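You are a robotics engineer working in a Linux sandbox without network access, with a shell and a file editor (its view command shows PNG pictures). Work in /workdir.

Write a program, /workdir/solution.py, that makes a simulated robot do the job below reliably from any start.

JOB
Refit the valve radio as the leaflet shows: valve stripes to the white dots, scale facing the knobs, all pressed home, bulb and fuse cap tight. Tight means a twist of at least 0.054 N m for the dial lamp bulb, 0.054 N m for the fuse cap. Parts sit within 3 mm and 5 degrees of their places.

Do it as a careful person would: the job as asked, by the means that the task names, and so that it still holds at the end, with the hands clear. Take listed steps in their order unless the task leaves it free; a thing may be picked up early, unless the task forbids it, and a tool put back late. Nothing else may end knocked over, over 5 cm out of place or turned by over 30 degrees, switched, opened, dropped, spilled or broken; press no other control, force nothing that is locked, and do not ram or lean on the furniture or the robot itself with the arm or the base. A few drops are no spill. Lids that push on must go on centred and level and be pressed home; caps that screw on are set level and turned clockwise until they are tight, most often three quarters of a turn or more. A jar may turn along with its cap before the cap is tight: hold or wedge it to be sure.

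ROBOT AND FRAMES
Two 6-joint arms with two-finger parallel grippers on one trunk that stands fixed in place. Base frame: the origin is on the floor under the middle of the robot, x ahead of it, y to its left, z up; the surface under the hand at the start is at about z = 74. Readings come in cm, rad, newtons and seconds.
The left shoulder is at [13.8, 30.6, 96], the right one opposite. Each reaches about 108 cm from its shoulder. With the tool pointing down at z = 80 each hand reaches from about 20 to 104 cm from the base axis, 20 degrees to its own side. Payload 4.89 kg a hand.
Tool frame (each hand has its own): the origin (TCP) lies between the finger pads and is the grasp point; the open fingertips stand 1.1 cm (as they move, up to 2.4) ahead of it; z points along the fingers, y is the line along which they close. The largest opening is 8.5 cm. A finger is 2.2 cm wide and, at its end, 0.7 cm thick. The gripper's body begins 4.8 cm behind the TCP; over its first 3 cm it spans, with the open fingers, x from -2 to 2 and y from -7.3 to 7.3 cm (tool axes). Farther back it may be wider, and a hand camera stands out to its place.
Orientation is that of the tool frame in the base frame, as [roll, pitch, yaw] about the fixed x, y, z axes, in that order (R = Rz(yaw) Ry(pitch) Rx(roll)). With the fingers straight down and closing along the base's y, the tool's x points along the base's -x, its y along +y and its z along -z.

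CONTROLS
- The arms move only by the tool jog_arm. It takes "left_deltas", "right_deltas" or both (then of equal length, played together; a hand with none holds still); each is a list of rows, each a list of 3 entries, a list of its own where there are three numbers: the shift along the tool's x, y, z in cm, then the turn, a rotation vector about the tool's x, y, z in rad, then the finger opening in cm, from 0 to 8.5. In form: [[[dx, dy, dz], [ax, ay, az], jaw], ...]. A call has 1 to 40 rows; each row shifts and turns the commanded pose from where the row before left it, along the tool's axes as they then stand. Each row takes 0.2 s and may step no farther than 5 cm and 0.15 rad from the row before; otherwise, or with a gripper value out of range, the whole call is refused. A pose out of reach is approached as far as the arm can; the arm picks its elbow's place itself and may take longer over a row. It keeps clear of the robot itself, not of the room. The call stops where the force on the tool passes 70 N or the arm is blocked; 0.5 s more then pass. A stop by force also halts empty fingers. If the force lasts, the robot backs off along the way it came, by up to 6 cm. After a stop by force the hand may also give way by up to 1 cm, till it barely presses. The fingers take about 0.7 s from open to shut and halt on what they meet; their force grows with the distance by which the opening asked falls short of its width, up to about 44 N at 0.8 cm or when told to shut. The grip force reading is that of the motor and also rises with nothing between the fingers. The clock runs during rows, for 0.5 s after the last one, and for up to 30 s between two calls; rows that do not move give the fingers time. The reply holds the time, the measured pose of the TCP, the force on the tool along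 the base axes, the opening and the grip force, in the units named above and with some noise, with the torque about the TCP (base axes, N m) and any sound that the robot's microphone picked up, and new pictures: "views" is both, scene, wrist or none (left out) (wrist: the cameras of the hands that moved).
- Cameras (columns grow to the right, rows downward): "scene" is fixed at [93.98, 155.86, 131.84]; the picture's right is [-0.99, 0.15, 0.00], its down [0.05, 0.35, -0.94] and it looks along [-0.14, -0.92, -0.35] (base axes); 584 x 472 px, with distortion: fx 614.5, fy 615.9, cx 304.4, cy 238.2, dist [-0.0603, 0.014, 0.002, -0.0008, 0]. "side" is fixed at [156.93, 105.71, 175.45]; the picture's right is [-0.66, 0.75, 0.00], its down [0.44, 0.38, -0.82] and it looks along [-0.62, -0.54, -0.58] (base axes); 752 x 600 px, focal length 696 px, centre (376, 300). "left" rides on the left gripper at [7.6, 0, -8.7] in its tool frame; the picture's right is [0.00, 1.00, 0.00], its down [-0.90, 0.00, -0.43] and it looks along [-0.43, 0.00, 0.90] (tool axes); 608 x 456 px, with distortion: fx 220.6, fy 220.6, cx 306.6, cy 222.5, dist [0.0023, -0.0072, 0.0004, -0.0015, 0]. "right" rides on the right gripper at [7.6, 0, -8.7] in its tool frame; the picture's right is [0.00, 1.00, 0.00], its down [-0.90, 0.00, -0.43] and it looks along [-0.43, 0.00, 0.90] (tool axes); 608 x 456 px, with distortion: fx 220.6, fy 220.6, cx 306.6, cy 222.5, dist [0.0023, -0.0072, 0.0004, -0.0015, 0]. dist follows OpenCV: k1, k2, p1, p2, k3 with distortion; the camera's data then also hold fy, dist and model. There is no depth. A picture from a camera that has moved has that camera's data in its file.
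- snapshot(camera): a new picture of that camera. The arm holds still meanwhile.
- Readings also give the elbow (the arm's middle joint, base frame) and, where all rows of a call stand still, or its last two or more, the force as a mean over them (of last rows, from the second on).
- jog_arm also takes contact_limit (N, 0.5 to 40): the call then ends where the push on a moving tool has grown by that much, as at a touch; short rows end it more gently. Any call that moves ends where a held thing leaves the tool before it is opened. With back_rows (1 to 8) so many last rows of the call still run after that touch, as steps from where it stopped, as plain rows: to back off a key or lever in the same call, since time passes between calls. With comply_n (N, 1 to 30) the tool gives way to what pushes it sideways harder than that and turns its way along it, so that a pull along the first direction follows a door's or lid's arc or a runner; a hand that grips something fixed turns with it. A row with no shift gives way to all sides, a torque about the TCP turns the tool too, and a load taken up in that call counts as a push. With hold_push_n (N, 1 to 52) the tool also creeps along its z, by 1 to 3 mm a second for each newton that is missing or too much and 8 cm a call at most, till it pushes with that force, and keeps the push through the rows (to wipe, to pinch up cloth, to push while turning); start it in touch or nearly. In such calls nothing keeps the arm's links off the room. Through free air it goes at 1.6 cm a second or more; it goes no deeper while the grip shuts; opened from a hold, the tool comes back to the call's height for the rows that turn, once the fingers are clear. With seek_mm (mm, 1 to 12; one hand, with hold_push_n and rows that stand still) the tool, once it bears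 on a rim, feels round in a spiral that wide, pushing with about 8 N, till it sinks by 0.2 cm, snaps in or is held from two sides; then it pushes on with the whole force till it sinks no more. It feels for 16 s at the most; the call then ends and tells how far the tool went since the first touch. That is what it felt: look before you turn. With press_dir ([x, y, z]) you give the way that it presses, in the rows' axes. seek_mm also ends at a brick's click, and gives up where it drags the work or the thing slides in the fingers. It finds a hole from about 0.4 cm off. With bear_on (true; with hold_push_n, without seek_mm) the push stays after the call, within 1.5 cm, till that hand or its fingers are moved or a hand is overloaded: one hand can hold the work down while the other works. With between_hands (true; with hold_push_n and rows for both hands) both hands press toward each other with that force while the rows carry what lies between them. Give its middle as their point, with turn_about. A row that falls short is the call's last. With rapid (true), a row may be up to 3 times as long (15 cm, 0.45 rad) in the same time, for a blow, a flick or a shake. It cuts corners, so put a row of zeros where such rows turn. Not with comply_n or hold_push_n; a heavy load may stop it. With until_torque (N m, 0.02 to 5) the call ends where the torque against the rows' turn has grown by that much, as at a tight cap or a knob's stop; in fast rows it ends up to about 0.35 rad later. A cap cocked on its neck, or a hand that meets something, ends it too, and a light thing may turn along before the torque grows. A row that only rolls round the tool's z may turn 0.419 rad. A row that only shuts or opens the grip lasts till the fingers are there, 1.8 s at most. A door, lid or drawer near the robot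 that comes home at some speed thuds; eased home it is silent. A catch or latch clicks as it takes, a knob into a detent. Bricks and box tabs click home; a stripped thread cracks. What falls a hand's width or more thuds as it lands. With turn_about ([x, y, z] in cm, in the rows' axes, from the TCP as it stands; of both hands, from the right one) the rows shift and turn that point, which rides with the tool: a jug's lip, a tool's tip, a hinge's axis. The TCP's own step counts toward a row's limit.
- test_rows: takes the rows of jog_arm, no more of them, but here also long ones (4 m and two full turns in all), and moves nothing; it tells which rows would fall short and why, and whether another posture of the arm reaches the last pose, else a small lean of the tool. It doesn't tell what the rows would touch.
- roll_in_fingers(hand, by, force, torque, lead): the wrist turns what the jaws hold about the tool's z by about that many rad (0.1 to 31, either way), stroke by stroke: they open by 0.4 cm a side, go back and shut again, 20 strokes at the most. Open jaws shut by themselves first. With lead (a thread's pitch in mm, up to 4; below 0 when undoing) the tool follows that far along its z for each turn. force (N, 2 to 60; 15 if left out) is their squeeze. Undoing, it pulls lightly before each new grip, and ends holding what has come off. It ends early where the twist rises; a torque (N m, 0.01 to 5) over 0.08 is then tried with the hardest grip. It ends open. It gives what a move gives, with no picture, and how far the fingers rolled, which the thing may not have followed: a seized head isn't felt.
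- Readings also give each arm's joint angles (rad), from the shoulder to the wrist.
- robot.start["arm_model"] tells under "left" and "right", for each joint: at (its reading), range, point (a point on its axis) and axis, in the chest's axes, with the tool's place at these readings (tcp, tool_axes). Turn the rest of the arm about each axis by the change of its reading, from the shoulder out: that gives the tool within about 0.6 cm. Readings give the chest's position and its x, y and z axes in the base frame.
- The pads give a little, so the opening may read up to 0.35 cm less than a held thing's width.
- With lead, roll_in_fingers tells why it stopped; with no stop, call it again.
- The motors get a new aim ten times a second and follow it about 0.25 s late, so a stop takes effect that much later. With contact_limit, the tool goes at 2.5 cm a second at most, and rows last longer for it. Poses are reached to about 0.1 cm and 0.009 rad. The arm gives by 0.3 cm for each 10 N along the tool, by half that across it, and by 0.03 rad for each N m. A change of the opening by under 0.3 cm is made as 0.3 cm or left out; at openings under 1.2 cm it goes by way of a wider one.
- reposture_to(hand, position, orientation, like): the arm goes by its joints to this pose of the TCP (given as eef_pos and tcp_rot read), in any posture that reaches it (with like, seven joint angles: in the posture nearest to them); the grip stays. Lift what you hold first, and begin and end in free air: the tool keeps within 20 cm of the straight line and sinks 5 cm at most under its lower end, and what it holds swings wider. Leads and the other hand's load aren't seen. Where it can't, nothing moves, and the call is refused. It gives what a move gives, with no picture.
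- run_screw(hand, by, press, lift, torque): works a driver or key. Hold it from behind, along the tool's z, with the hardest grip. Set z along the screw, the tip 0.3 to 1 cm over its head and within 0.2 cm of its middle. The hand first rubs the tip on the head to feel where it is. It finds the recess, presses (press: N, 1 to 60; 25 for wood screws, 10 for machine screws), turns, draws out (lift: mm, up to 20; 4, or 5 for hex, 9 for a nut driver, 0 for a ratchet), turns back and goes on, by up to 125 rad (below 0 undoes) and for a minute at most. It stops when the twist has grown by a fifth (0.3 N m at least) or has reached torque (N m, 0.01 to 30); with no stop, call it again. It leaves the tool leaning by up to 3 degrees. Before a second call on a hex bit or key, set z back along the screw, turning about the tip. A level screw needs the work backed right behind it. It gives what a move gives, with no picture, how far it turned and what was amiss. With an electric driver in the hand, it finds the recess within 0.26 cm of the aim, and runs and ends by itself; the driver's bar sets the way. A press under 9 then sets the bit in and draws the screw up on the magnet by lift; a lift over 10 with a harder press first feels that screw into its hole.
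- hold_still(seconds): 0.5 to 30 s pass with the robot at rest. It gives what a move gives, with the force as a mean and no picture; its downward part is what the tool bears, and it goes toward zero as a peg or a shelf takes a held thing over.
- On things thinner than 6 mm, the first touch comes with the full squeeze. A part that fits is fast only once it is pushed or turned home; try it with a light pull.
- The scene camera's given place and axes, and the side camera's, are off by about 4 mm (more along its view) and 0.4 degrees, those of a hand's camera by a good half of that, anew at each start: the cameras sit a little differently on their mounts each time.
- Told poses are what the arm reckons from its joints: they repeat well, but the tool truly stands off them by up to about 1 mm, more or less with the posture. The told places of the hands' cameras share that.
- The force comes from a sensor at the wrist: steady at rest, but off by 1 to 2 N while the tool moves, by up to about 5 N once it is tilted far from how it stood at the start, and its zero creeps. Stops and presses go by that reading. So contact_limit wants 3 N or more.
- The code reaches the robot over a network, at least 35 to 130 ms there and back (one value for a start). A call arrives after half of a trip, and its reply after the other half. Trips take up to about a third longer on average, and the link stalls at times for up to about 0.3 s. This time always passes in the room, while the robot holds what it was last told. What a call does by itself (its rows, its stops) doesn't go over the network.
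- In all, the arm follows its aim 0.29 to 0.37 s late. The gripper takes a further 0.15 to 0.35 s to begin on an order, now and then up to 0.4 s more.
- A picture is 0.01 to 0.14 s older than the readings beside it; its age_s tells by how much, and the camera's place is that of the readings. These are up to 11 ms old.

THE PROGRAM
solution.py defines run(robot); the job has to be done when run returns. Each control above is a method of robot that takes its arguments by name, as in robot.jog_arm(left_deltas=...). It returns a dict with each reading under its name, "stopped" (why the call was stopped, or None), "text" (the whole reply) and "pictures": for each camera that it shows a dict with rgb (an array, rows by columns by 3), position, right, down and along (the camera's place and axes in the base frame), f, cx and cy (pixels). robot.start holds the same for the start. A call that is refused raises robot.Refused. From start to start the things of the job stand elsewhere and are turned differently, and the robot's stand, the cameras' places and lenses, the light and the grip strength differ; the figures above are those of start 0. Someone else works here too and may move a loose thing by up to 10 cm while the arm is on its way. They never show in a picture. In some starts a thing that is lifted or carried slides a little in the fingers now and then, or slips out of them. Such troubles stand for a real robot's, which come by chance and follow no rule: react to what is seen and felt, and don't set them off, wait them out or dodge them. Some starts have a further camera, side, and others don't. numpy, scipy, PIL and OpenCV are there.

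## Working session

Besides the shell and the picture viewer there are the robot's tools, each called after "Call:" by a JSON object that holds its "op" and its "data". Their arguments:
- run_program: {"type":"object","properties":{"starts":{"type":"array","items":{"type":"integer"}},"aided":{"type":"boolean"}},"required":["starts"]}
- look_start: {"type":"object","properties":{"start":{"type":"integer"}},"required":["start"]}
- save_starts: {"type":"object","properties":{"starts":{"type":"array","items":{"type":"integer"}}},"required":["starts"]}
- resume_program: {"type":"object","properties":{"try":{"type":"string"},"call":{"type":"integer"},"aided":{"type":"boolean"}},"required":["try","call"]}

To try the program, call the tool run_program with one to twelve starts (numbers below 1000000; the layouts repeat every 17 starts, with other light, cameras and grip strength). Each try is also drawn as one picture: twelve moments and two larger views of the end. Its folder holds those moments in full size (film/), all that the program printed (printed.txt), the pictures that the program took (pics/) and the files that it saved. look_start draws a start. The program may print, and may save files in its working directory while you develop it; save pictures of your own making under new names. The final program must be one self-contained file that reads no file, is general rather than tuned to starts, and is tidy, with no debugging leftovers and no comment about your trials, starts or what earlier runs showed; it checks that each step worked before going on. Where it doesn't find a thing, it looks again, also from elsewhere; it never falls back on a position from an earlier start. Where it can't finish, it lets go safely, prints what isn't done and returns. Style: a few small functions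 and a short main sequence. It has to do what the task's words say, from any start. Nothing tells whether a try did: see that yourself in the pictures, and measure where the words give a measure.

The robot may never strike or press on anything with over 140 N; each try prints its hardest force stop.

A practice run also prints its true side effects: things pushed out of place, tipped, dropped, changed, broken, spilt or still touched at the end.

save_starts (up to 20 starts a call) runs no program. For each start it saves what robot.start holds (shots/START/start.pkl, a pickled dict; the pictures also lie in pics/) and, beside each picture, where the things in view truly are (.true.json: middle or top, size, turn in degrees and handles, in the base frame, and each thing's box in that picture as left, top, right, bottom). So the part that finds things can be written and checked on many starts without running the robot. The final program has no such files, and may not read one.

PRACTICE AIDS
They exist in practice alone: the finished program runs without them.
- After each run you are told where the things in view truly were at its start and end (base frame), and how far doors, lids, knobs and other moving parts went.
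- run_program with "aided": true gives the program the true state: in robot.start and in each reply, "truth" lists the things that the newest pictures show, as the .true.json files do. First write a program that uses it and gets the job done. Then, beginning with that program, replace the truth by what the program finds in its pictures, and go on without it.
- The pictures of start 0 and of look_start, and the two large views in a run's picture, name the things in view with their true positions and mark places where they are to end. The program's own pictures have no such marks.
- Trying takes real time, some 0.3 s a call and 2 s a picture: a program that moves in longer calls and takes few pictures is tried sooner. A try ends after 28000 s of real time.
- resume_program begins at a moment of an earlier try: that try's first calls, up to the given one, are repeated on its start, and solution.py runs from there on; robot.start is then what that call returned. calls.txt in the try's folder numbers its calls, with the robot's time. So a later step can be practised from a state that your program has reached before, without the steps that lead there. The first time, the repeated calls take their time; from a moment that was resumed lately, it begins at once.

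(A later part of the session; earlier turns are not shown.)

```bash
cd /workdir && ls && wc -l src/* && cp -r src bak/src_031pre
```

```text
a1.py
a10.py
a11.py
a2.py
a3.py
a4.py
a5.py
a6.py
a7.py
a8.py
a9.py
b1.py
b2.py
ba0.pkl
ba0.py
bak
calls.py
col.pkl
col.py
dbg.py
dbg_wraps.py
dev.py
ds.py
e1.py
e2.py
e3.py
e4.py
e5.py
ed.py
ex1.py
ex2.py
ex3.py
ex4.py
ex5.py
ex6.py
ex7.py
ex8.py
fake.py
fc.py
fk.sh
g1.py
geo.py
h1.py
h10.py
h11.py
h12.py
h2.py
h3.py
h4.py
h5.py
h6.py
h7.py
h8.py
h9.py
lab.py
labels.pkl
lg.sh
lib0.py
meas.py
mk.sh
mont.py
o1.py
o2.py
o3.py
o4.py
o5.py
o6.py
o7.py
o8.py
ortho.py
pf.py
pics
pl.sh
redump.sh
replay.py
rp.py
runs
sch.py
shots
solution.py
src
start0
t1.py
t2.py
t3.py
t4.py
t5.py
t6.py
tf.py
top.py
tx.py
v
xlib.py
    80 src/10_geometry.py
    57 src/20_kinematics.py
    76 src/25_hand.py
   133 src/30_pictures.py
   144 src/35_models.py
   141 src/40_fitting.py
   167 src/45_finding.py
   130 src/50_solids.py
   144 src/55_planning.py
   173 src/60_bench.py
   168 src/65_looking.py
   402 src/70_handling.py
   116 src/80_main.py
  1931 total
```

```bash
cd /workdir && cat src/10_geometry.py src/20_kinematics.py src/25_hand.py
```

```text
"""Refits the valve radio in the order of its leaflet. Lengths are in cm, poses are 4 x 4 matrices."""
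import contextlib
import functools
import itertools
from dataclasses import dataclass, replace

import cv2
import numpy as np
from scipy.optimize import least_squares, minimize
from scipy.spatial.transform import Rotation

X, Y, Z = np.eye(3)
TABLE_Z, TRAY_Z, RACK_Z, DECK_Z = 74.0, 76.2, 76.4, 78.6
TALL = 85.8  # no loose part in the rack reaches higher


class Trouble(Exception):
    """A step did not work out; the text tells how."""


# ---------------------------------------------------------------- poses

def unit(v):
    return np.asarray(v, float) / np.linalg.norm(v, axis=-1, keepdims=True)


def pose(position=(0, 0, 0), rotation=np.eye(3)):
    T = np.eye(4)
    T[:3, :3], T[:3, 3] = rotation, position
    return T


def shift(x=0.0, y=0.0, z=0.0):
    return pose((x, y, z))


def turn(vector):
    return pose(rotation=Rotation.from_rotvec(vector).as_matrix())


def flat(x, y, z, yaw):
    return shift(x, y, z) @ turn(Z * yaw)


def aimed(position, z_axis, x_hint):
    """The pose with this z axis whose x axis is nearest to the hint."""
    z = unit(z_axis)
    y = unit(np.cross(z, x_hint))
    return pose(position, np.c_[np.cross(y, z), y, z])


def inverse(T):
    return np.linalg.inv(T)


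def apply(T, points):
    return np.asarray(points, float) @ T[:3, :3].T + T[:3, 3]


def rotvec(T):
    return Rotation.from_matrix(T[:3, :3]).as_rotvec()


def gap(A, B):
    """Distance and angle between two poses."""
    return np.linalg.norm(A[:3, 3] - B[:3, 3]), np.linalg.norm(rotvec(inverse(A) @ B))


def compass(count):
    return np.arange(count) * 2 * np.pi / count


def heading(angle):
    return np.array([np.cos(angle), np.sin(angle), 0.0])


def yaw_of(T):
    return np.arctan2(T[1, 0], T[0, 0])


# ---------------------------------------------------------------- arm kinematics

UPPER_ARM, FOREARM, SIDE_STEP, WRIST, HAND = 42.5, 39.2, 13.4, 10.0, 24.2
ROLL_LIMIT = 3.0


def shoulder(side):
    """side is +1 for the left arm and -1 for the right one."""
    return np.array([6.0, 42.0 * side, 96.0])


def dot(a, b):
    return (a * b).sum(-1)


def arm_plane(azimuth):
    zero = np.zeros_like(azimuth)
    return np.stack([np.cos(azimuth), np.sin(azimuth), zero], -1), np.stack([-np.sin(azimuth), np.cos(azimuth), zero], -1)


def forward(side, joints):
    """Tool poses for rows of six joint angles, and the points elbow, forearm end, first and second wrist."""
    pan, lift, bend, pitch, swing, roll = np.asarray(joints).T[:, :, None]
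    out, across = arm_plane(-side * pan[:, 0])
    elbow = shoulder(side) + UPPER_ARM * (np.sin(lift) * out + np.cos(lift) * Z)
    end = elbow + FOREARM * (np.sin(lift + bend) * out + np.cos(lift + bend) * Z)
    lean = pitch - lift - bend
    link = np.cos(lean) * out + np.sin(lean) * Z
    z = (np.sin(lean) * out - np.cos(lean) * Z) * np.sin(swing) - side * across * np.cos(swing)
    x = -link * np.cos(roll) + side * np.cross(z, link) * np.sin(roll)
    first = end - side * SIDE_STEP * across
    second = first + WRIST * link
    tools = np.tile(np.eye(4), (len(z), 1, 1))
    tools[:, :3] = np.stack([x, np.cross(z, x), z, second + HAND * z], -1)
    return tools, (elbow, end, first, second)


def backward(side, tools):
    """Joint angles (elbow up) for a stack of tool poses, and whether each pose is within reach."""
    x, z = tools[:, :3, 0], tools[:, :3, 2]
    wrist = tools[:, :3, 3] - HAND * z - shoulder(side)
    radius = np.maximum(np.hypot(wrist[:, 0], wrist[:, 1]), SIDE_STEP)
    azimuth = np.arctan2(wrist[:, 1], wrist[:, 0]) + side * np.arcsin(SIDE_STEP / radius)
    out, across = arm_plane(azimuth)
    swing = np.arccos(np.clip(-side * dot(z, across), -1, 1))
    lean = np.arctan2(dot(z, out), -z[:, 2])
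    link = np.cos(lean)[:, None] * out + np.sin(lean)[:, None] * Z
    u, v = dot(wrist - WRIST * link, out), (wrist - WRIST * link)[:, 2]
    cosine = (u * u + v * v - UPPER_ARM ** 2 - FOREARM ** 2) / (2 * UPPER_ARM * FOREARM)
    bend = np.arccos(np.clip(cosine, -1, 1))
    lift = np.arctan2(u, v) - np.arctan2(FOREARM * np.sin(bend), UPPER_ARM + FOREARM * np.cos(bend))
    roll = np.arctan2(side * dot(np.cross(link, x), z), -dot(link, x))
    joints = np.stack([-side * azimuth, lift, bend, lean + lift + bend, swing, roll], -1)
    unfolded = (bend < 2.7) & (joints[:, 3] < 3.95) & (radius > 25)
    return joints, unfolded & (bend > 0.1) & (abs(roll) < ROLL_LIMIT) & (np.sin(swing) > 0.25)


# ---------------------------------------------------------------- moving one hand

def between(A, B, step=4.5, angle=0.14):
    """Poses on the straight way from A (left out) to B."""
    distance, turned = gap(A, B)
    count = int(max(1, np.ceil(distance / step), np.ceil(turned / angle)))
    rotation = rotvec(inverse(A) @ B)
    return [pose(A[:3, 3] + (B - A)[:3, 3] * k, (A @ turn(rotation * k))[:3, :3]) for k in np.arange(1, count + 1) / count]


class Hand:
    def __init__(self, robot, name):
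        self.robot, self.name, self.side = robot, name, 1 if name == "left" else -1
        self.mount, self.grey = np.eye(4), None
        self.snaps = 0
        self.read(robot.start)
        self.jaw, self.zero = self.opening, (self.force, self.torque)

    def read(self, reply):
        self.reply, self.stopped = reply, reply.get("stopped") or "out of reach" * ("out of reach" in reply["text"])
        self.snaps += "snap" in "".join(line for line in reply["text"].splitlines() if line.startswith("heard"))
        reading = lambda key: np.array(reply[f"{self.name}_{key}"], float)
        self.tool = pose(reading("eef_pos"), Rotation.from_euler("xyz", reading("tcp_rot")).as_matrix())
        self.opening, self.squeeze = float(reading("opening")), float(reading("grasp_force"))
        self.force, self.torque = reading("wrist_force"), reading("torque")

    def play(self, poses, **options):
        """Runs the tool through the poses; tells whether it got through without a stop."""
        poses = [T for A, B in zip([self.tool] + poses, poses) for T in between(A, B, 4.9, 0.148)]
        steps = [inverse(A) @ B for A, B in zip([self.tool] + poses, poses)]
        rows = [[step[:3, 3].tolist(), rotvec(step).tolist(), min(float(self.jaw), 8.5)] for step in steps]
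        for first in range(0, len(rows), 40):
            self.read(self.robot.jog_arm(**{f"{self.name}_deltas": rows[first:first + 40]}, **options))
            if self.stopped:
                return False
        return True

    def line(self, goal, step=4.5, rest=0, **options):
        return self.play(between(self.tool, goal, step) + [goal] * rest, **options)

    def settle(self, goal):
        """Takes out what is left of the way to the goal."""
        for _ in range(3):
            distance, angle = gap(self.tool, goal)
            if distance < 0.06 and angle < 0.004:
                break
            self.line(pose(0.75 * goal[:3, 3] + 0.25 * self.tool[:3, 3], goal[:3, :3]), rest=1)

    def grip(self, jaw):
        self.jaw = max(jaw, 0.0)
        self.play([self.tool])

    def roll(self, angle):
        """One stroke of a screwing turn; gives how far the fingers got."""
        self.read(self.robot.roll_in_fingers(hand=self.name, by=angle, force=20, torque=0.07, lead=2))
        return self.reply["fingers rolled"]

    def tare(self):
        """Takes the readings at rest as those of a tool that touches nothing."""
        self.read(self.robot.hold_still(seconds=0.5))
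        self.zero = self.force, self.torque

    def bear(self, poses, force, **options):
        """Runs through the poses while pushing straight down."""
        return self.play(poses, hold_push_n=max(1.0, force + self.zero[0][2]), press_dir=(-self.tool[2, :3]).tolist(), **options)

    def seek(self):
        """Feels round for a hole under the held part; gives how far the tool sank after its first touch."""
        self.bear([self.tool] * 3, 10, seek_mm=4)
        return -self.reply.get(f"the {self.name} tool went since the first touch", (0, 0, 0))[2]

    def look(self):
        picture = self.robot.snapshot(camera=self.name)["pictures"][self.name]
        return View(picture, self, self.tool, self.opening)
```

```bash
cd /workdir && cat src/30_pictures.py src/35_models.py src/40_fitting.py
```

```text
# ---------------------------------------------------------------- pictures

CAMERA = pose((7.6, 0, -8.7), [[0, -0.902, -0.431], [1, 0, 0], [0, -0.431, 0.902]])


def fingertip(opening):
    """How far the fingertips stand ahead of the TCP."""
    return np.sqrt(5.75 ** 2 - (opening / 2 - 0.57) ** 2) - 3.3


def corners(x, y, z):
    return np.array(list(itertools.product(x, y, z)), float)


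def gripper_pieces(opening):
    """The gripper as convex pieces in the tool frame, slightly too large."""
    y, tip = opening / 2, fingertip(opening)
    pad = np.r_[corners((-1.2, 1.2), (y - 0.1, y + 0.95), (tip - 3.9, tip + 0.1)), corners((-1.0, 1.0), (y + 1.6,), (tip - 0.8, tip - 3.9))]
    link = np.r_[corners((-1.5, 1.5), (y, y + 1.5), (tip - 3.3,)), corners((-1.5, 1.5), (y + 3.4,), (tip - 4.6,)),
                 corners((-2.1, 2.1), (y - 0.2,), (tip - 4.0,)), corners((-2.1, 2.1), (0.5, 7.2), (-7.5, -9.0))]
    palm = corners((-3.3, 3.3), (-3.5, 3.5), (-6.0, -9.0))
    return [pad, link, pad * [1, -1, 1], link * [1, -1, 1], palm]


class View:
    """A picture freed of distortion. The hand that took it lends its mount correction and white balance."""

    def __init__(self, picture, hand, tool, opening):
        self.hand, self.tool, self.opening = hand, tool, opening
        self.told = pose(picture["position"], np.c_[picture["right"], picture["down"], picture["along"]])
        self.focal = np.array([picture["f"], picture.get("fy", picture["f"])])
        self.centre = np.array([picture["cx"], picture["cy"]])
        K = np.array([[self.focal[0], 0, self.centre[0]], [0, self.focal[1], self.centre[1]], [0, 0, 1]])
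        raw = np.asarray(picture["rgb"], np.float32)
        maps = cv2.initUndistortRectifyMap(K, np.asarray(picture.get("dist", np.zeros(5)), float), None, K,
                                           raw.shape[1::-1], cv2.CV_32FC1)
        self.rgb = cv2.remap(raw, *maps, cv2.INTER_CUBIC, borderMode=cv2.BORDER_REPLICATE)
        self.rgb = cv2.GaussianBlur(self.rgb, (0, 0), 0.55).clip(0, 255)
        self.hidden = np.ones(raw.shape[:2], np.uint8)
        self.hidden[4:-4, 4:-4] = 0
        for piece in gripper_pieces(opening):
            fill(self.hidden, self.project(apply(tool, piece)), 1)

    @property
    def camera(self):
        return self.told @ self.hand.mount

    def project(self, points):
        camera = self.camera
        local = (points - camera[:3, 3]) @ camera[:3, :3]
        return local[..., :2] / np.maximum(local[..., 2:], 0.3) * self.focal + self.centre

    def on_level(self, pixels, z):
        """Where the rays of these pixels meet the level z."""
        camera = self.camera
        rays = np.c_[(np.asarray(pixels) - self.centre) / self.focal, np.ones(len(pixels))] @ camera[:3, :3].T
        return camera[:3, 3] + rays * ((z - camera[2, 3]) / np.minimum(rays[:, 2:], -1e-3))

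    def shows(self, pixels):
        return sample(self.hidden, pixels, outside=1) == 0

    def tones(self, pixels):
        """Log brightness, redness and yellowness at these pixels, all zero for the bench's grey."""
        logs = np.log((sample(self.rgb, pixels) / self.hand.grey + 0.12) / 1.12)
        return logs @ np.float32([[1 / 3, 1, 0.5], [1 / 3, -1, 0.5], [1 / 3, 0, -1]])


def fill(image, pixels, value):
    hull = cv2.convexHull(np.round(np.clip(pixels, -5000, 5000) * 16).astype(np.int32))
    cv2.fillConvexPoly(image, hull, value, shift=4)


def sample(image, pixels, outside=0):
    """The picture's values at any array of pixel positions."""
    rows = np.asarray(pixels, np.float32).reshape(-1, 2)
    padded = np.pad(rows, ((0, 256 - len(rows) % 256), (0, 0))).reshape(-1, 256, 2)
    values = cv2.remap(image, padded, None, cv2.INTER_LINEAR, borderValue=(outside,) * 4)
    return values.reshape(-1, *image.shape[2:])[:len(rows)].reshape(pixels.shape[:-1] + image.shape[2:])


def plane_points(frame, xs, ys):
    return frame[:3, 3] + xs[None, :, None] * frame[:3, 0] + ys[:, None, None] * frame[:3, 1]


def bench_grey(views, points):
    """The median of the nearly colourless among the colours at these points of the table."""
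    pixels = np.concatenate([sample(view.rgb, view.project(points))[view.shows(view.project(points))] for view in views]) + 1
    grey = np.median(pixels, 0)
    for width in (0.25, 0.12, 0.06):
        ratio = np.log(pixels / grey)
        grey = np.median(pixels[(np.ptp(ratio, axis=1) < width) & (abs(ratio[:, 1]) < 0.5)], 0)
    return grey


# For each material: the spreads of its redness and yellowness, and a line of its tones from shaded to lit.
COLOURS = {
    "table": ((0.016, 0.02), (-0.55, 0.0, 0.01), (0.15, 0.0, 0.0)),
    "paper": ((0.016, 0.02), (0.15, 0.012, 0.035), (0.6, 0.012, 0.035)),
    "wood": ((0.03, 0.04), (-0.6, 0.22, 0.42), (0.4, 0.18, 0.39)),
    "black": ((0.035, 0.045), (-1.7, 0.05, 0.08), (-0.6, 0.01, -0.02)),
    "dusk": ((0.045, 0.09), (-1.8, 0.22, 0.44), (-1.0, 0.18, 0.33)),
    "grey": ((0.016, 0.018), (-0.3, -0.023, -0.055), (0.25, -0.033, -0.072)),
    "silver": ((0.02, 0.025), (0.35, -0.016, -0.04), (0.7, -0.02, -0.065), (0.95, -0.055, -0.14)),
    "brass": ((0.02, 0.04), (-0.2, 0.07, 0.26), (0.6, 0.04, 0.15)),
    "ochre": ((0.025, 0.07), (-0.5, 0.17, 0.65), (0.3, 0.14, 0.58)),
    "brown": ((0.045, 0.06), (-1.05, 0.35, 0.58), (-0.8, 0.32, 0.34), (-0.15, 0.14, 0.08)),
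    "red": ((0.1, 0.09), (-0.9, 0.97, 0.61), (-0.45, 0.98, 0.57), (0.0, 0.65, 0.33)),
    "gold": ((0.03, 0.11), (-0.9, 0.21, 0.98), (0.3, 0.17, 0.93)),
    "amber": ((0.035, 0.2), (-0.5, 0.31, 1.0), (0.35, 0.26, 0.85)),
    "blue": ((0.06, 0.07), (-1.05, -0.04, -0.24), (-0.4, -0.38, -0.7), (0.2, -0.2, -0.45)),
    "green": ((0.08, 0.05), (-1.2, -0.32, 0.32), (-0.5, -0.5, 0.09), (0.3, -0.2, 0.0)),
}


def colour_odds(tones):
    """For each tone, the odds of the materials in COLOURS (last axis)."""
    likeness = []
    for spread, *line in COLOURS.values():
        scale, misses = np.float32([0.15, *spread]), []
        for start, end in zip(np.float32(line), np.float32(line[1:])):
            span, offset = (end - start) / scale, (tones - start) / scale
            miss = offset - np.clip(offset @ span / (span @ span), 0, 1)[..., None] * span
            misses.append(np.einsum("...i,...i", miss, miss))
        likeness.append((1 + np.min(misses, 0) / 6) ** -4)
    likeness = np.stack(likeness, -1)
    return likeness / (likeness.sum(-1, keepdims=True) + 0.01)


def odds_of(odds, materials):
    """The odds of any of the materials that the text names."""
    return sum(odds[..., list(COLOURS).index(name)].astype(np.float32) for name in materials.split())


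# ---------------------------------------------------------------- shapes

def lathe(profile, x=0.0, y=0.0, sides=32):
    """The corners of a round convex piece, from its (z, radius) profile."""
    return np.array([(x + r * np.cos(a), y + r * np.sin(a), z) for z, r in profile for a in compass(sides)])


def faces(x, y, z, bevel=0.0):
    """A block as six pieces, so that its inner edges count too."""
    spans = [(low + bevel, high - bevel) for low, high in (x, y, z)]
    return [corners(*spans[:axis], (end,), *spans[axis + 1:]) for axis in range(3) for end in (x, y, z)[axis]]


def patch(x, y, width, depth):
    return corners((x - width / 2, x + width / 2), (y - depth / 2, y + depth / 2), (0,))


def disc(x, y, radius):
    return lathe([(0, radius)], x, y)


def area(x, y, width, depth, step=0.25):
    """Points that fill a rectangle."""
    spread = lambda middle, size: middle + np.linspace(-size / 2, size / 2, int(size / step) + 2)
    return corners(spread(x, width), spread(y, depth), (0,))


def border(x, y, width, depth):
    points = area(x, y, width, depth)
    return points[np.maximum(abs(points[:, 0] - x) / width, abs(points[:, 1] - y) / depth) > 0.499]


def spots(places, radius):
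    return np.concatenate([lathe([(0, radius), (0, radius / 2)], x, y, 12) for x, y in places])


def rings(places, radius):
    return np.concatenate([disc(x, y, radius) for x, y in places])


# ---------------------------------------------------------------- the parts

PIN = 1.3


@dataclass(eq=False)
class Kind:
    """A part's shape. Its frame has the origin at the foot and z up its axis; a valve's stripe faces -y."""
    pieces: list
    half: tuple  # half widths along x and y
    bands: tuple  # the sides: (materials, from z, to z)
    top: tuple  # the end: (materials, radius of a ring that has them)
    grip: tuple  # the stretch of the axis that the pads may hold
    symmetry: int = 0  # how many rolls are alike; 0 for any
    pins: tuple = ()
    square: bool = False
    widths: tuple = None  # where the pads hold it, along x, y and z

    def __post_init__(self):
        self.height = max(piece[:, 2].max() for piece in self.pieces)
        self.widths = (*(self.widths or 2 * np.array(self.half)), self.height)


def pinned(body, pins, **rest):
    return Kind(body + [lathe([(0, 0.07), (0.15, 0.12), (PIN, 0.12)], x, y, 8) for x, y in pins], pins=pins, **rest)


def valve(base, glass, radius, height):
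    body = [lathe([(PIN, 1.42), (3.3, 1.42)]),
            lathe([(3.3, radius - 0.1), (3.55, radius), (height - 1.15, radius), (height - 0.4, 0.73 * radius), (height, 0.27)])]
    return pinned(body, ((0, 0.95), (0, -0.65), (0.8, 0), (-0.8, 0)), half=(radius, radius), symmetry=1,
                  bands=((base, PIN, 3.3), (glass, 3.3, height - 0.5)), top=((glass, 0.6),), grip=(1.6, height - 1.15))


BLACK, METAL = "black dusk", "table grey silver paper brass"
KINDS = {
    "mixer": valve(BLACK, "red", 1.32, 7.28),
    "detector": valve(BLACK, "gold", 1.32, 7.28),
    "amplifier": valve(BLACK, "grey", 1.32, 7.28),
    "output": valve("brown", BLACK, 1.47, 8.45),
    "rectifier": valve("brown", METAL, 1.49, 9.08),
    "capacitor": pinned([lathe([(PIN, 1.53), (6.95, 1.53), (7.05, 1.43)])], ((0.6, 0), (-0.6, 0)), half=(1.53, 1.53),
                        bands=(("blue", PIN, 7.05),), top=((METAL, 0.7),), grip=(2.0, 6.9), symmetry=2),
    "coil can": pinned(faces((-1.48, 1.48), (-1.48, 1.48), (PIN, 6.75), 0.1), tuple(itertools.product((0.7, -0.7), repeat=2)),
                       half=(1.48, 1.48), bands=(("silver grey", PIN, 6.75),), top=(("silver grey", 1.0),), grip=(2.0, 6.7),
                       symmetry=4, square=True),
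    "plug": pinned(faces((-1.37, 1.37), (-1.0, 1.0), (PIN, 3.4), 0.1), ((0.45, 0), (-0.45, 0)), half=(1.37, 1.0),
                   bands=(("green", PIN, 3.4),), top=(("green", 0.6),), grip=(1.5, 3.3), symmetry=2, square=True),
    "bulb": Kind([lathe([(0, 0.25), (0.1, 0.36), (0.95, 0.36)]), lathe([(0.95, 0.57), (2.4, 0.65), (2.87, 0.25)])],
                 half=(0.62, 0.62), bands=(("amber", 0.95, 2.7),), top=(("amber", 0.3),), grip=(1.2, 2.5)),
    "aerial": pinned([lathe([(PIN, 0.75), (4.24, 0.75)]), lathe([(4.24, 0.44), (9.6, 0.44)]), lathe([(9.6, 0.52), (10.0, 0.52)])],
                     ((0, 0),), half=(0.75, 0.75), bands=((BLACK + " brown", PIN, 4.24),), top=(), grip=(4.6, 9.4),
                     widths=(1.0, 1.0)),
    "screening can": Kind([lathe([(0, 2.0), (6.34, 2.0), (6.68, 1.71)]), lathe([(6.69, 0.88)])], half=(2.0, 2.0),
                          bands=(), top=((METAL, 1.3), (BLACK, 0.5)), grip=(2.0, 6.3)),
    "knob": Kind([lathe([(0, 1.52), (1.56, 1.52), (1.78, 1.32)]), lathe([(1.79, 0.9)])], half=(1.52, 1.52),
                 bands=(), top=(("brass", 1.12), ("ochre wood", 0.5)), grip=(0.2, 1.56)),
    "fuse cap": Kind([lathe([(0, 1.11), (2.35, 1.11)]), lathe([(2.36, 1.04)])], half=(1.11, 1.11),
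                     bands=((BLACK, 0, 2.35),), top=(("black table grey", 0.6),), grip=(0.5, 2.35)),
    "fuse": Kind([lathe([(0, 0.29), (3.2, 0.29)]), lathe([(3.21, 0.28)])], half=(0.29, 0.29),
                 bands=(), top=(), grip=(0.5, 3.2)),
    "scale": Kind(faces((-9.9, 9.9), (-0.2, 0.2), (0, 10.0)), half=(9.9, 0.2), bands=(), top=(), grip=(5.0, 10.0),
                  symmetry=1, square=True),
}

# The deck's frame: x along the valve row toward the mixer, y from the knobs to the scale, z = 0 on the deck.
VALVE_X = {"rectifier": -13.0, "output": -6.5, "detector": 0.0, "amplifier": 6.5, "mixer": 13.0}
VALVE_Y = -1.25
PLATES = [(-4.8, 5.2), (2.5, 5.2), (9.0, 5.2)]
FUSE_HOLDER, LAMP_HOLDER, SHAFTS = (-14.0, -8.0), (15.0, 5.2), [(0.0, -8.2), (6.5, -8.2), (13.0, -8.2)]
DECK_MARKS = ([disc(x, VALVE_Y, 1.54) for x in (-13.0, -6.5, 0.0)] + [patch(x, y, 3.4, 3.4) for x, y in PLATES]
              + [patch(-7.5, -8.0, 3.2, 2.4), patch(-15.0, 9.5, 2.2, 2.2)]
              + [patch(x, -4.6, 4.4, 1.0) for x in VALVE_X.values()] + [disc(x, -3.55, 0.22) for x in VALVE_X.values()])
BROWN_PLACES = PLATES + [(x, VALVE_Y) for x in (-13.0, -6.5, 0.0)] + [(-7.5, -8.0)]
DECK_LOOK = [("brown", DECK_Z, spots(BROWN_PLACES, 1.1), 1.0), ("brown", DECK_Z, rings(BROWN_PLACES, 2.9), -1.0),
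             ("red", DECK_Z, area(13, -4.6, 3.6, 0.4), 0.3), ("gold amber ochre", DECK_Z, area(0, -4.6, 3.6, 0.4), 0.3)]

# The rack is the wooden tray with the holes, the tray the one with the scale. Their frames lie in the middle of their tops.
RACK_HOLES = [(x, y) for x in (6.3, 0.0, -6.3) for y in (-3.5, 4.0, 11.5) if (x, y) != (-6.3, 11.5)]
RACK_FLAT = (-3.0, -8.5, 0.0)
AERIAL_HOLE, PLUG_HOLE, BULB_HOLE = (-6.3, 11.5), (2.0, -11.0), (-6.0, -5.0)
KNOB_PLACES = [(-6.0, 5.5), (-0.5, 5.5), (-3.5, 0.25)]
CAN_PLACES, FUSE_PLACE, CAP_PLACE, SCALE_PLACE = [(-6.0, 11.5), (0.0, 11.5)], (-1.0, -5.0), (-3.5, -11.0), (5.2, 0.0)
RACK_MARKS = [disc(x, y, 1.08) for x, y in RACK_HOLES] + [disc(*PLUG_HOLE, 0.72), patch(0, 0, 18, 30) + [0, 0, -0.01]]
TRAY_MARKS = [disc(*BULB_HOLE, 0.5), patch(0, 0, 18, 30)]


def wood_look(z, width, depth):
    return [("wood", z, area(0, 0, width - 1, depth - 1, 0.5), 0.3), ("wood", z, border(0, 0, width - 1.5, depth - 1.5), 0.4),
            ("wood", z, border(0, 0, width + 1.5, depth + 1.5), -0.7)]


RACK_LOOK = wood_look(RACK_Z, 18, 30) + [("wood", RACK_Z, spots(RACK_HOLES, 0.7), -0.7), ("wood", RACK_Z, rings(RACK_HOLES, 2.4), 0.7)]
TRAY_LOOK = wood_look(TRAY_Z, 18, 30) + [("wood", 78.0, spots(KNOB_PLACES + [CAP_PLACE], 0.9), -0.7),
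                                          ("wood", TRAY_Z, area(-3.5, -5, 8, 4), 0.7)]
SPARE_LOOK, SPARE_MARKS = wood_look(TRAY_Z, 15, 28), [patch(0, 0, 15, 28)]

LEAFLET_SHEET = turn(X * np.radians(57))
LEAFLET_MARKS = [apply(LEAFLET_SHEET, patch(0, 15, 42, 30))]
LEAFLET_LOOK = ([("paper", TABLE_Z, area(0, 1.5, 40, 1), 1.0), ("paper", TABLE_Z, area(0, -2, 40, 1), -1.0)]
                + [("paper", TABLE_Z + z, area(side * x, 0.65 * z, 0.5, 1), weight)
                   for z in (0, 8, 16) for side in (1, -1) for x, weight in ((20, 0.15), (23, -0.15))])


# ---------------------------------------------------------------- fitting models to pictures

def in_sight(view, points, solids):
    """Which of the points no solid hides from the camera."""
    runs = np.array([0.7, 1.5, 2.5, 4.0, 6.0, 9.0])[:, None]
    return (distances(solids, points + runs[..., None] * unit(view.camera[:3, 3] - points), 1.0) > 0.04 * runs).all(0)


def outline(view, pieces, T, spacing=2.5):
    """Model points on the outlines that the view shows, with their outward normals in the picture."""
    cover, eye, found = view.hidden.copy(), apply(inverse(T), view.camera[:3, 3]), []
    for vertices in sorted(pieces, key=lambda piece: np.linalg.norm(piece.mean(0) - eye)):
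        pixels = view.project(apply(T, vertices))
        ring = cv2.convexHull(pixels.astype(np.float32), returnPoints=False)[:, 0]
        ring = np.r_[ring, ring[0]]
        sides = np.diff(pixels[ring], axis=0) + 1e-9
        run = np.r_[0, np.cumsum(np.linalg.norm(sides, axis=1))]
        if 6 < run[-1] < 4000:
            at = np.arange(spacing / 2, run[-1], spacing)
            points = np.stack([np.interp(at, run, vertices[ring, axis]) for axis in range(3)], -1)
            normals = unit(sides[np.searchsorted(run, at) - 1][:, ::-1] * [1, -1])
            spots = view.project(apply(T, points))
            free = (sample(cover, spots + 1.5 * normals, 1) == 0) & (sample(cover, spots - 1.5 * normals, 1) == 0)
            found.append((points[free], normals[free]))
        if np.ptp(vertices[:, 2]) > 0 or np.ptp(vertices[:, 0]) < 10:
            fill(cover, pixels, 1)
    return [np.concatenate(column) for column in zip(*found)] if found else (np.zeros((0, 3)), np.zeros((0, 2)))


def nearest_edges(view, pixels, normals, reach):
    """The edge next to each pixel along its normal, and a weight for its contrast."""
    steps = np.arange(-reach - 1.5, reach + 1.6, 0.5)
    line = pixels[:, None] + steps[None, :, None] * normals[:, None]
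    along = (normals[:, ::-1] * [1, -1])[:, None]
    profile = np.sqrt(sum(sample(view.rgb, line + k * along) for k in (-1, 0, 1)) / 3 / view.hand.grey + 0.05)
    slope = np.linalg.norm(profile[:, 3:] - profile[:, :-3], axis=2)
    middle = (steps[3:] + steps[:-3]) / 2
    before, here, after = slope[:, :-2], slope[:, 1:-1], slope[:, 2:]
    merit = np.sqrt(here) * ((here > before) & (here >= after)) * np.exp(-(middle[1:-1] / reach) ** 2)
    pick = np.arange(len(pixels)), merit.argmax(1)
    nudge = 0.25 * (before - after)[pick] / np.minimum((before - 2 * here + after)[pick], -1e-6)
    weight = np.clip((here[pick] - 0.03) / 0.08, 0, 1) * (merit[pick] > 0)
    return pixels + (middle[1:-1][pick[1]] + nudge.clip(-0.5, 0.5))[:, None] * normals, weight


def fit_edges(views, pieces, place, slack, reaches=(6, 4, 2.5, 2), solids=()):
    """Finds the numbers n for which the model at place(n, view) lies on the pictures' edges.

    slack tells how far each number may be from zero. Also gives the share of the outline that met an edge."""
    numbers, share = np.zeros(len(slack)), 0.0
    for reach in reaches:
        marks = []
        for view in views:
            T = place(numbers, view)
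            points, normals = outline(view, pieces, T)
            seen = in_sight(view, apply(T, points), solids) if len(solids) else slice(None)
            points, normals = points[seen], normals[seen]
            if len(points) > 8:
                marks.append((view, points, normals, *nearest_edges(view, view.project(apply(T, points)), normals, reach)))
        if not marks:
            return numbers, 0.0
        weights = np.concatenate([mark[4] for mark in marks])

        def misses(n):
            return np.concatenate([dot(view.project(apply(place(n, view), points)) - edges, normals)
                                   for view, points, normals, edges, _ in marks])

        for _ in range(4):
            miss = misses(numbers)
            slopes = np.stack([misses(numbers + 1e-4 * e) - miss for e in np.eye(len(slack))], 1) / 1e-4
            weighted = slopes.T * weights / (1 + (miss / (0.3 * reach)) ** 2)
            prior = 1 / np.asarray(slack, float) ** 2
            numbers = numbers - np.linalg.solve(weighted @ slopes + np.diag(prior), weighted @ miss + prior * numbers)
        share = np.mean((abs(misses(numbers)) < 1.0) & (weights > 0.2))
    return numbers, share


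def edge_support(view, pieces, T):
    """How much of the outline, above all of its stretches that run across the picture, lies on edges."""
    points, normals = outline(view, pieces, T, 1.5)
    if not len(points):
        return 0.0
    pixels = view.project(apply(T, points))
    edges, weights = nearest_edges(view, pixels, normals, 2)
    return np.average(weights * np.exp(-(dot(edges - pixels, normals) / 1.3) ** 2), weights=normals[:, 1] ** 2 + 1e-3)


def nudged(T, n):
    """T moved on its level by n = (x, y, yaw)."""
    return shift(*T[:3, 3]) @ flat(n[0], n[1], 0, n[2]) @ pose(rotation=T[:3, :3])


def fit_flat(views, pieces, T, reaches=(6, 4, 2.5, 2), solids=(), slack=(1.0, 1.0, 0.3)):
    """Refines the pose of a thing that rests on a level surface."""
    n, share = fit_edges(views, pieces, lambda n, view: nudged(T, n), slack, reaches, solids)
    return nudged(T, n), share


class Chart:
    """The odds of the materials on level planes round a place, merged from several views."""

    def __init__(self, views, middle, reach, cell=0.25):
        self.views, self.cell, self.levels = views, cell, {}
        self.xs, self.ys = (middle[axis] + np.arange(-reach, reach, cell) for axis in range(2))

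    def odds(self, z, colour):
        z = round(z, 1)
        if z not in self.levels:
            points = plane_points(shift(z=z), self.xs, self.ys).astype(np.float32)
            total, weights = np.zeros(points.shape[:2] + (len(COLOURS),), np.float32), np.full(points.shape[:2], 1e-3, np.float32)
            for view in self.views:
                rays, pixels = view.camera[:3, 3] - points, view.project(points)
                weight = (rays[..., 2] ** 2 / dot(rays, rays)) ** 4 * (30 / rays[..., 2]) ** 2
                seen = view.shows(pixels) & (weight > 0.003)
                if seen.any():
                    total[seen] += colour_odds(view.tones(pixels[seen])) * weight[seen, None]
                    weights[seen] += weight[seen]
            self.levels[z] = (total / weights[..., None]).astype(np.float16)
        return odds_of(self.levels[z], colour)

    def match(self, look, yaws, count=1, apart=3.0, allowed=True):
        """The best (score, x, y, yaw) for a look: a list of (colour, level, points, weight)."""
        radius = int(max(np.linalg.norm(term[2], axis=1).max() for term in look) / self.cell) + 2
        maps = {term[:2]: self.odds(term[1], term[0]) for term in look}
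        scores = []
        for yaw in yaws:
            kernels = {key: np.zeros((2 * radius + 1,) * 2, np.float32) for key in maps}
            for colour, z, points, weight in look:
                column, row = np.round(apply(turn(Z * yaw), points)[:, :2] / self.cell + radius).astype(int).T
                np.add.at(kernels[colour, z], (row, column), weight / len(points))
            scores.append(sum(cv2.filter2D(maps[key], -1, kernels[key], borderType=cv2.BORDER_CONSTANT) for key in maps))
        best, best_yaw = np.max(scores, 0), np.asarray(yaws)[np.argmax(scores, 0)]
        best[~np.broadcast_to(allowed, best.shape)] = -1
        found = []
        for _ in range(count):
            row, column = np.unravel_index(best.argmax(), best.shape)
            found.append((best[row, column], self.xs[column], self.ys[row], best_yaw[row, column]))
            best[np.hypot(*np.meshgrid(self.xs - self.xs[column], self.ys - self.ys[row])) < apart] = -1
        return found
```

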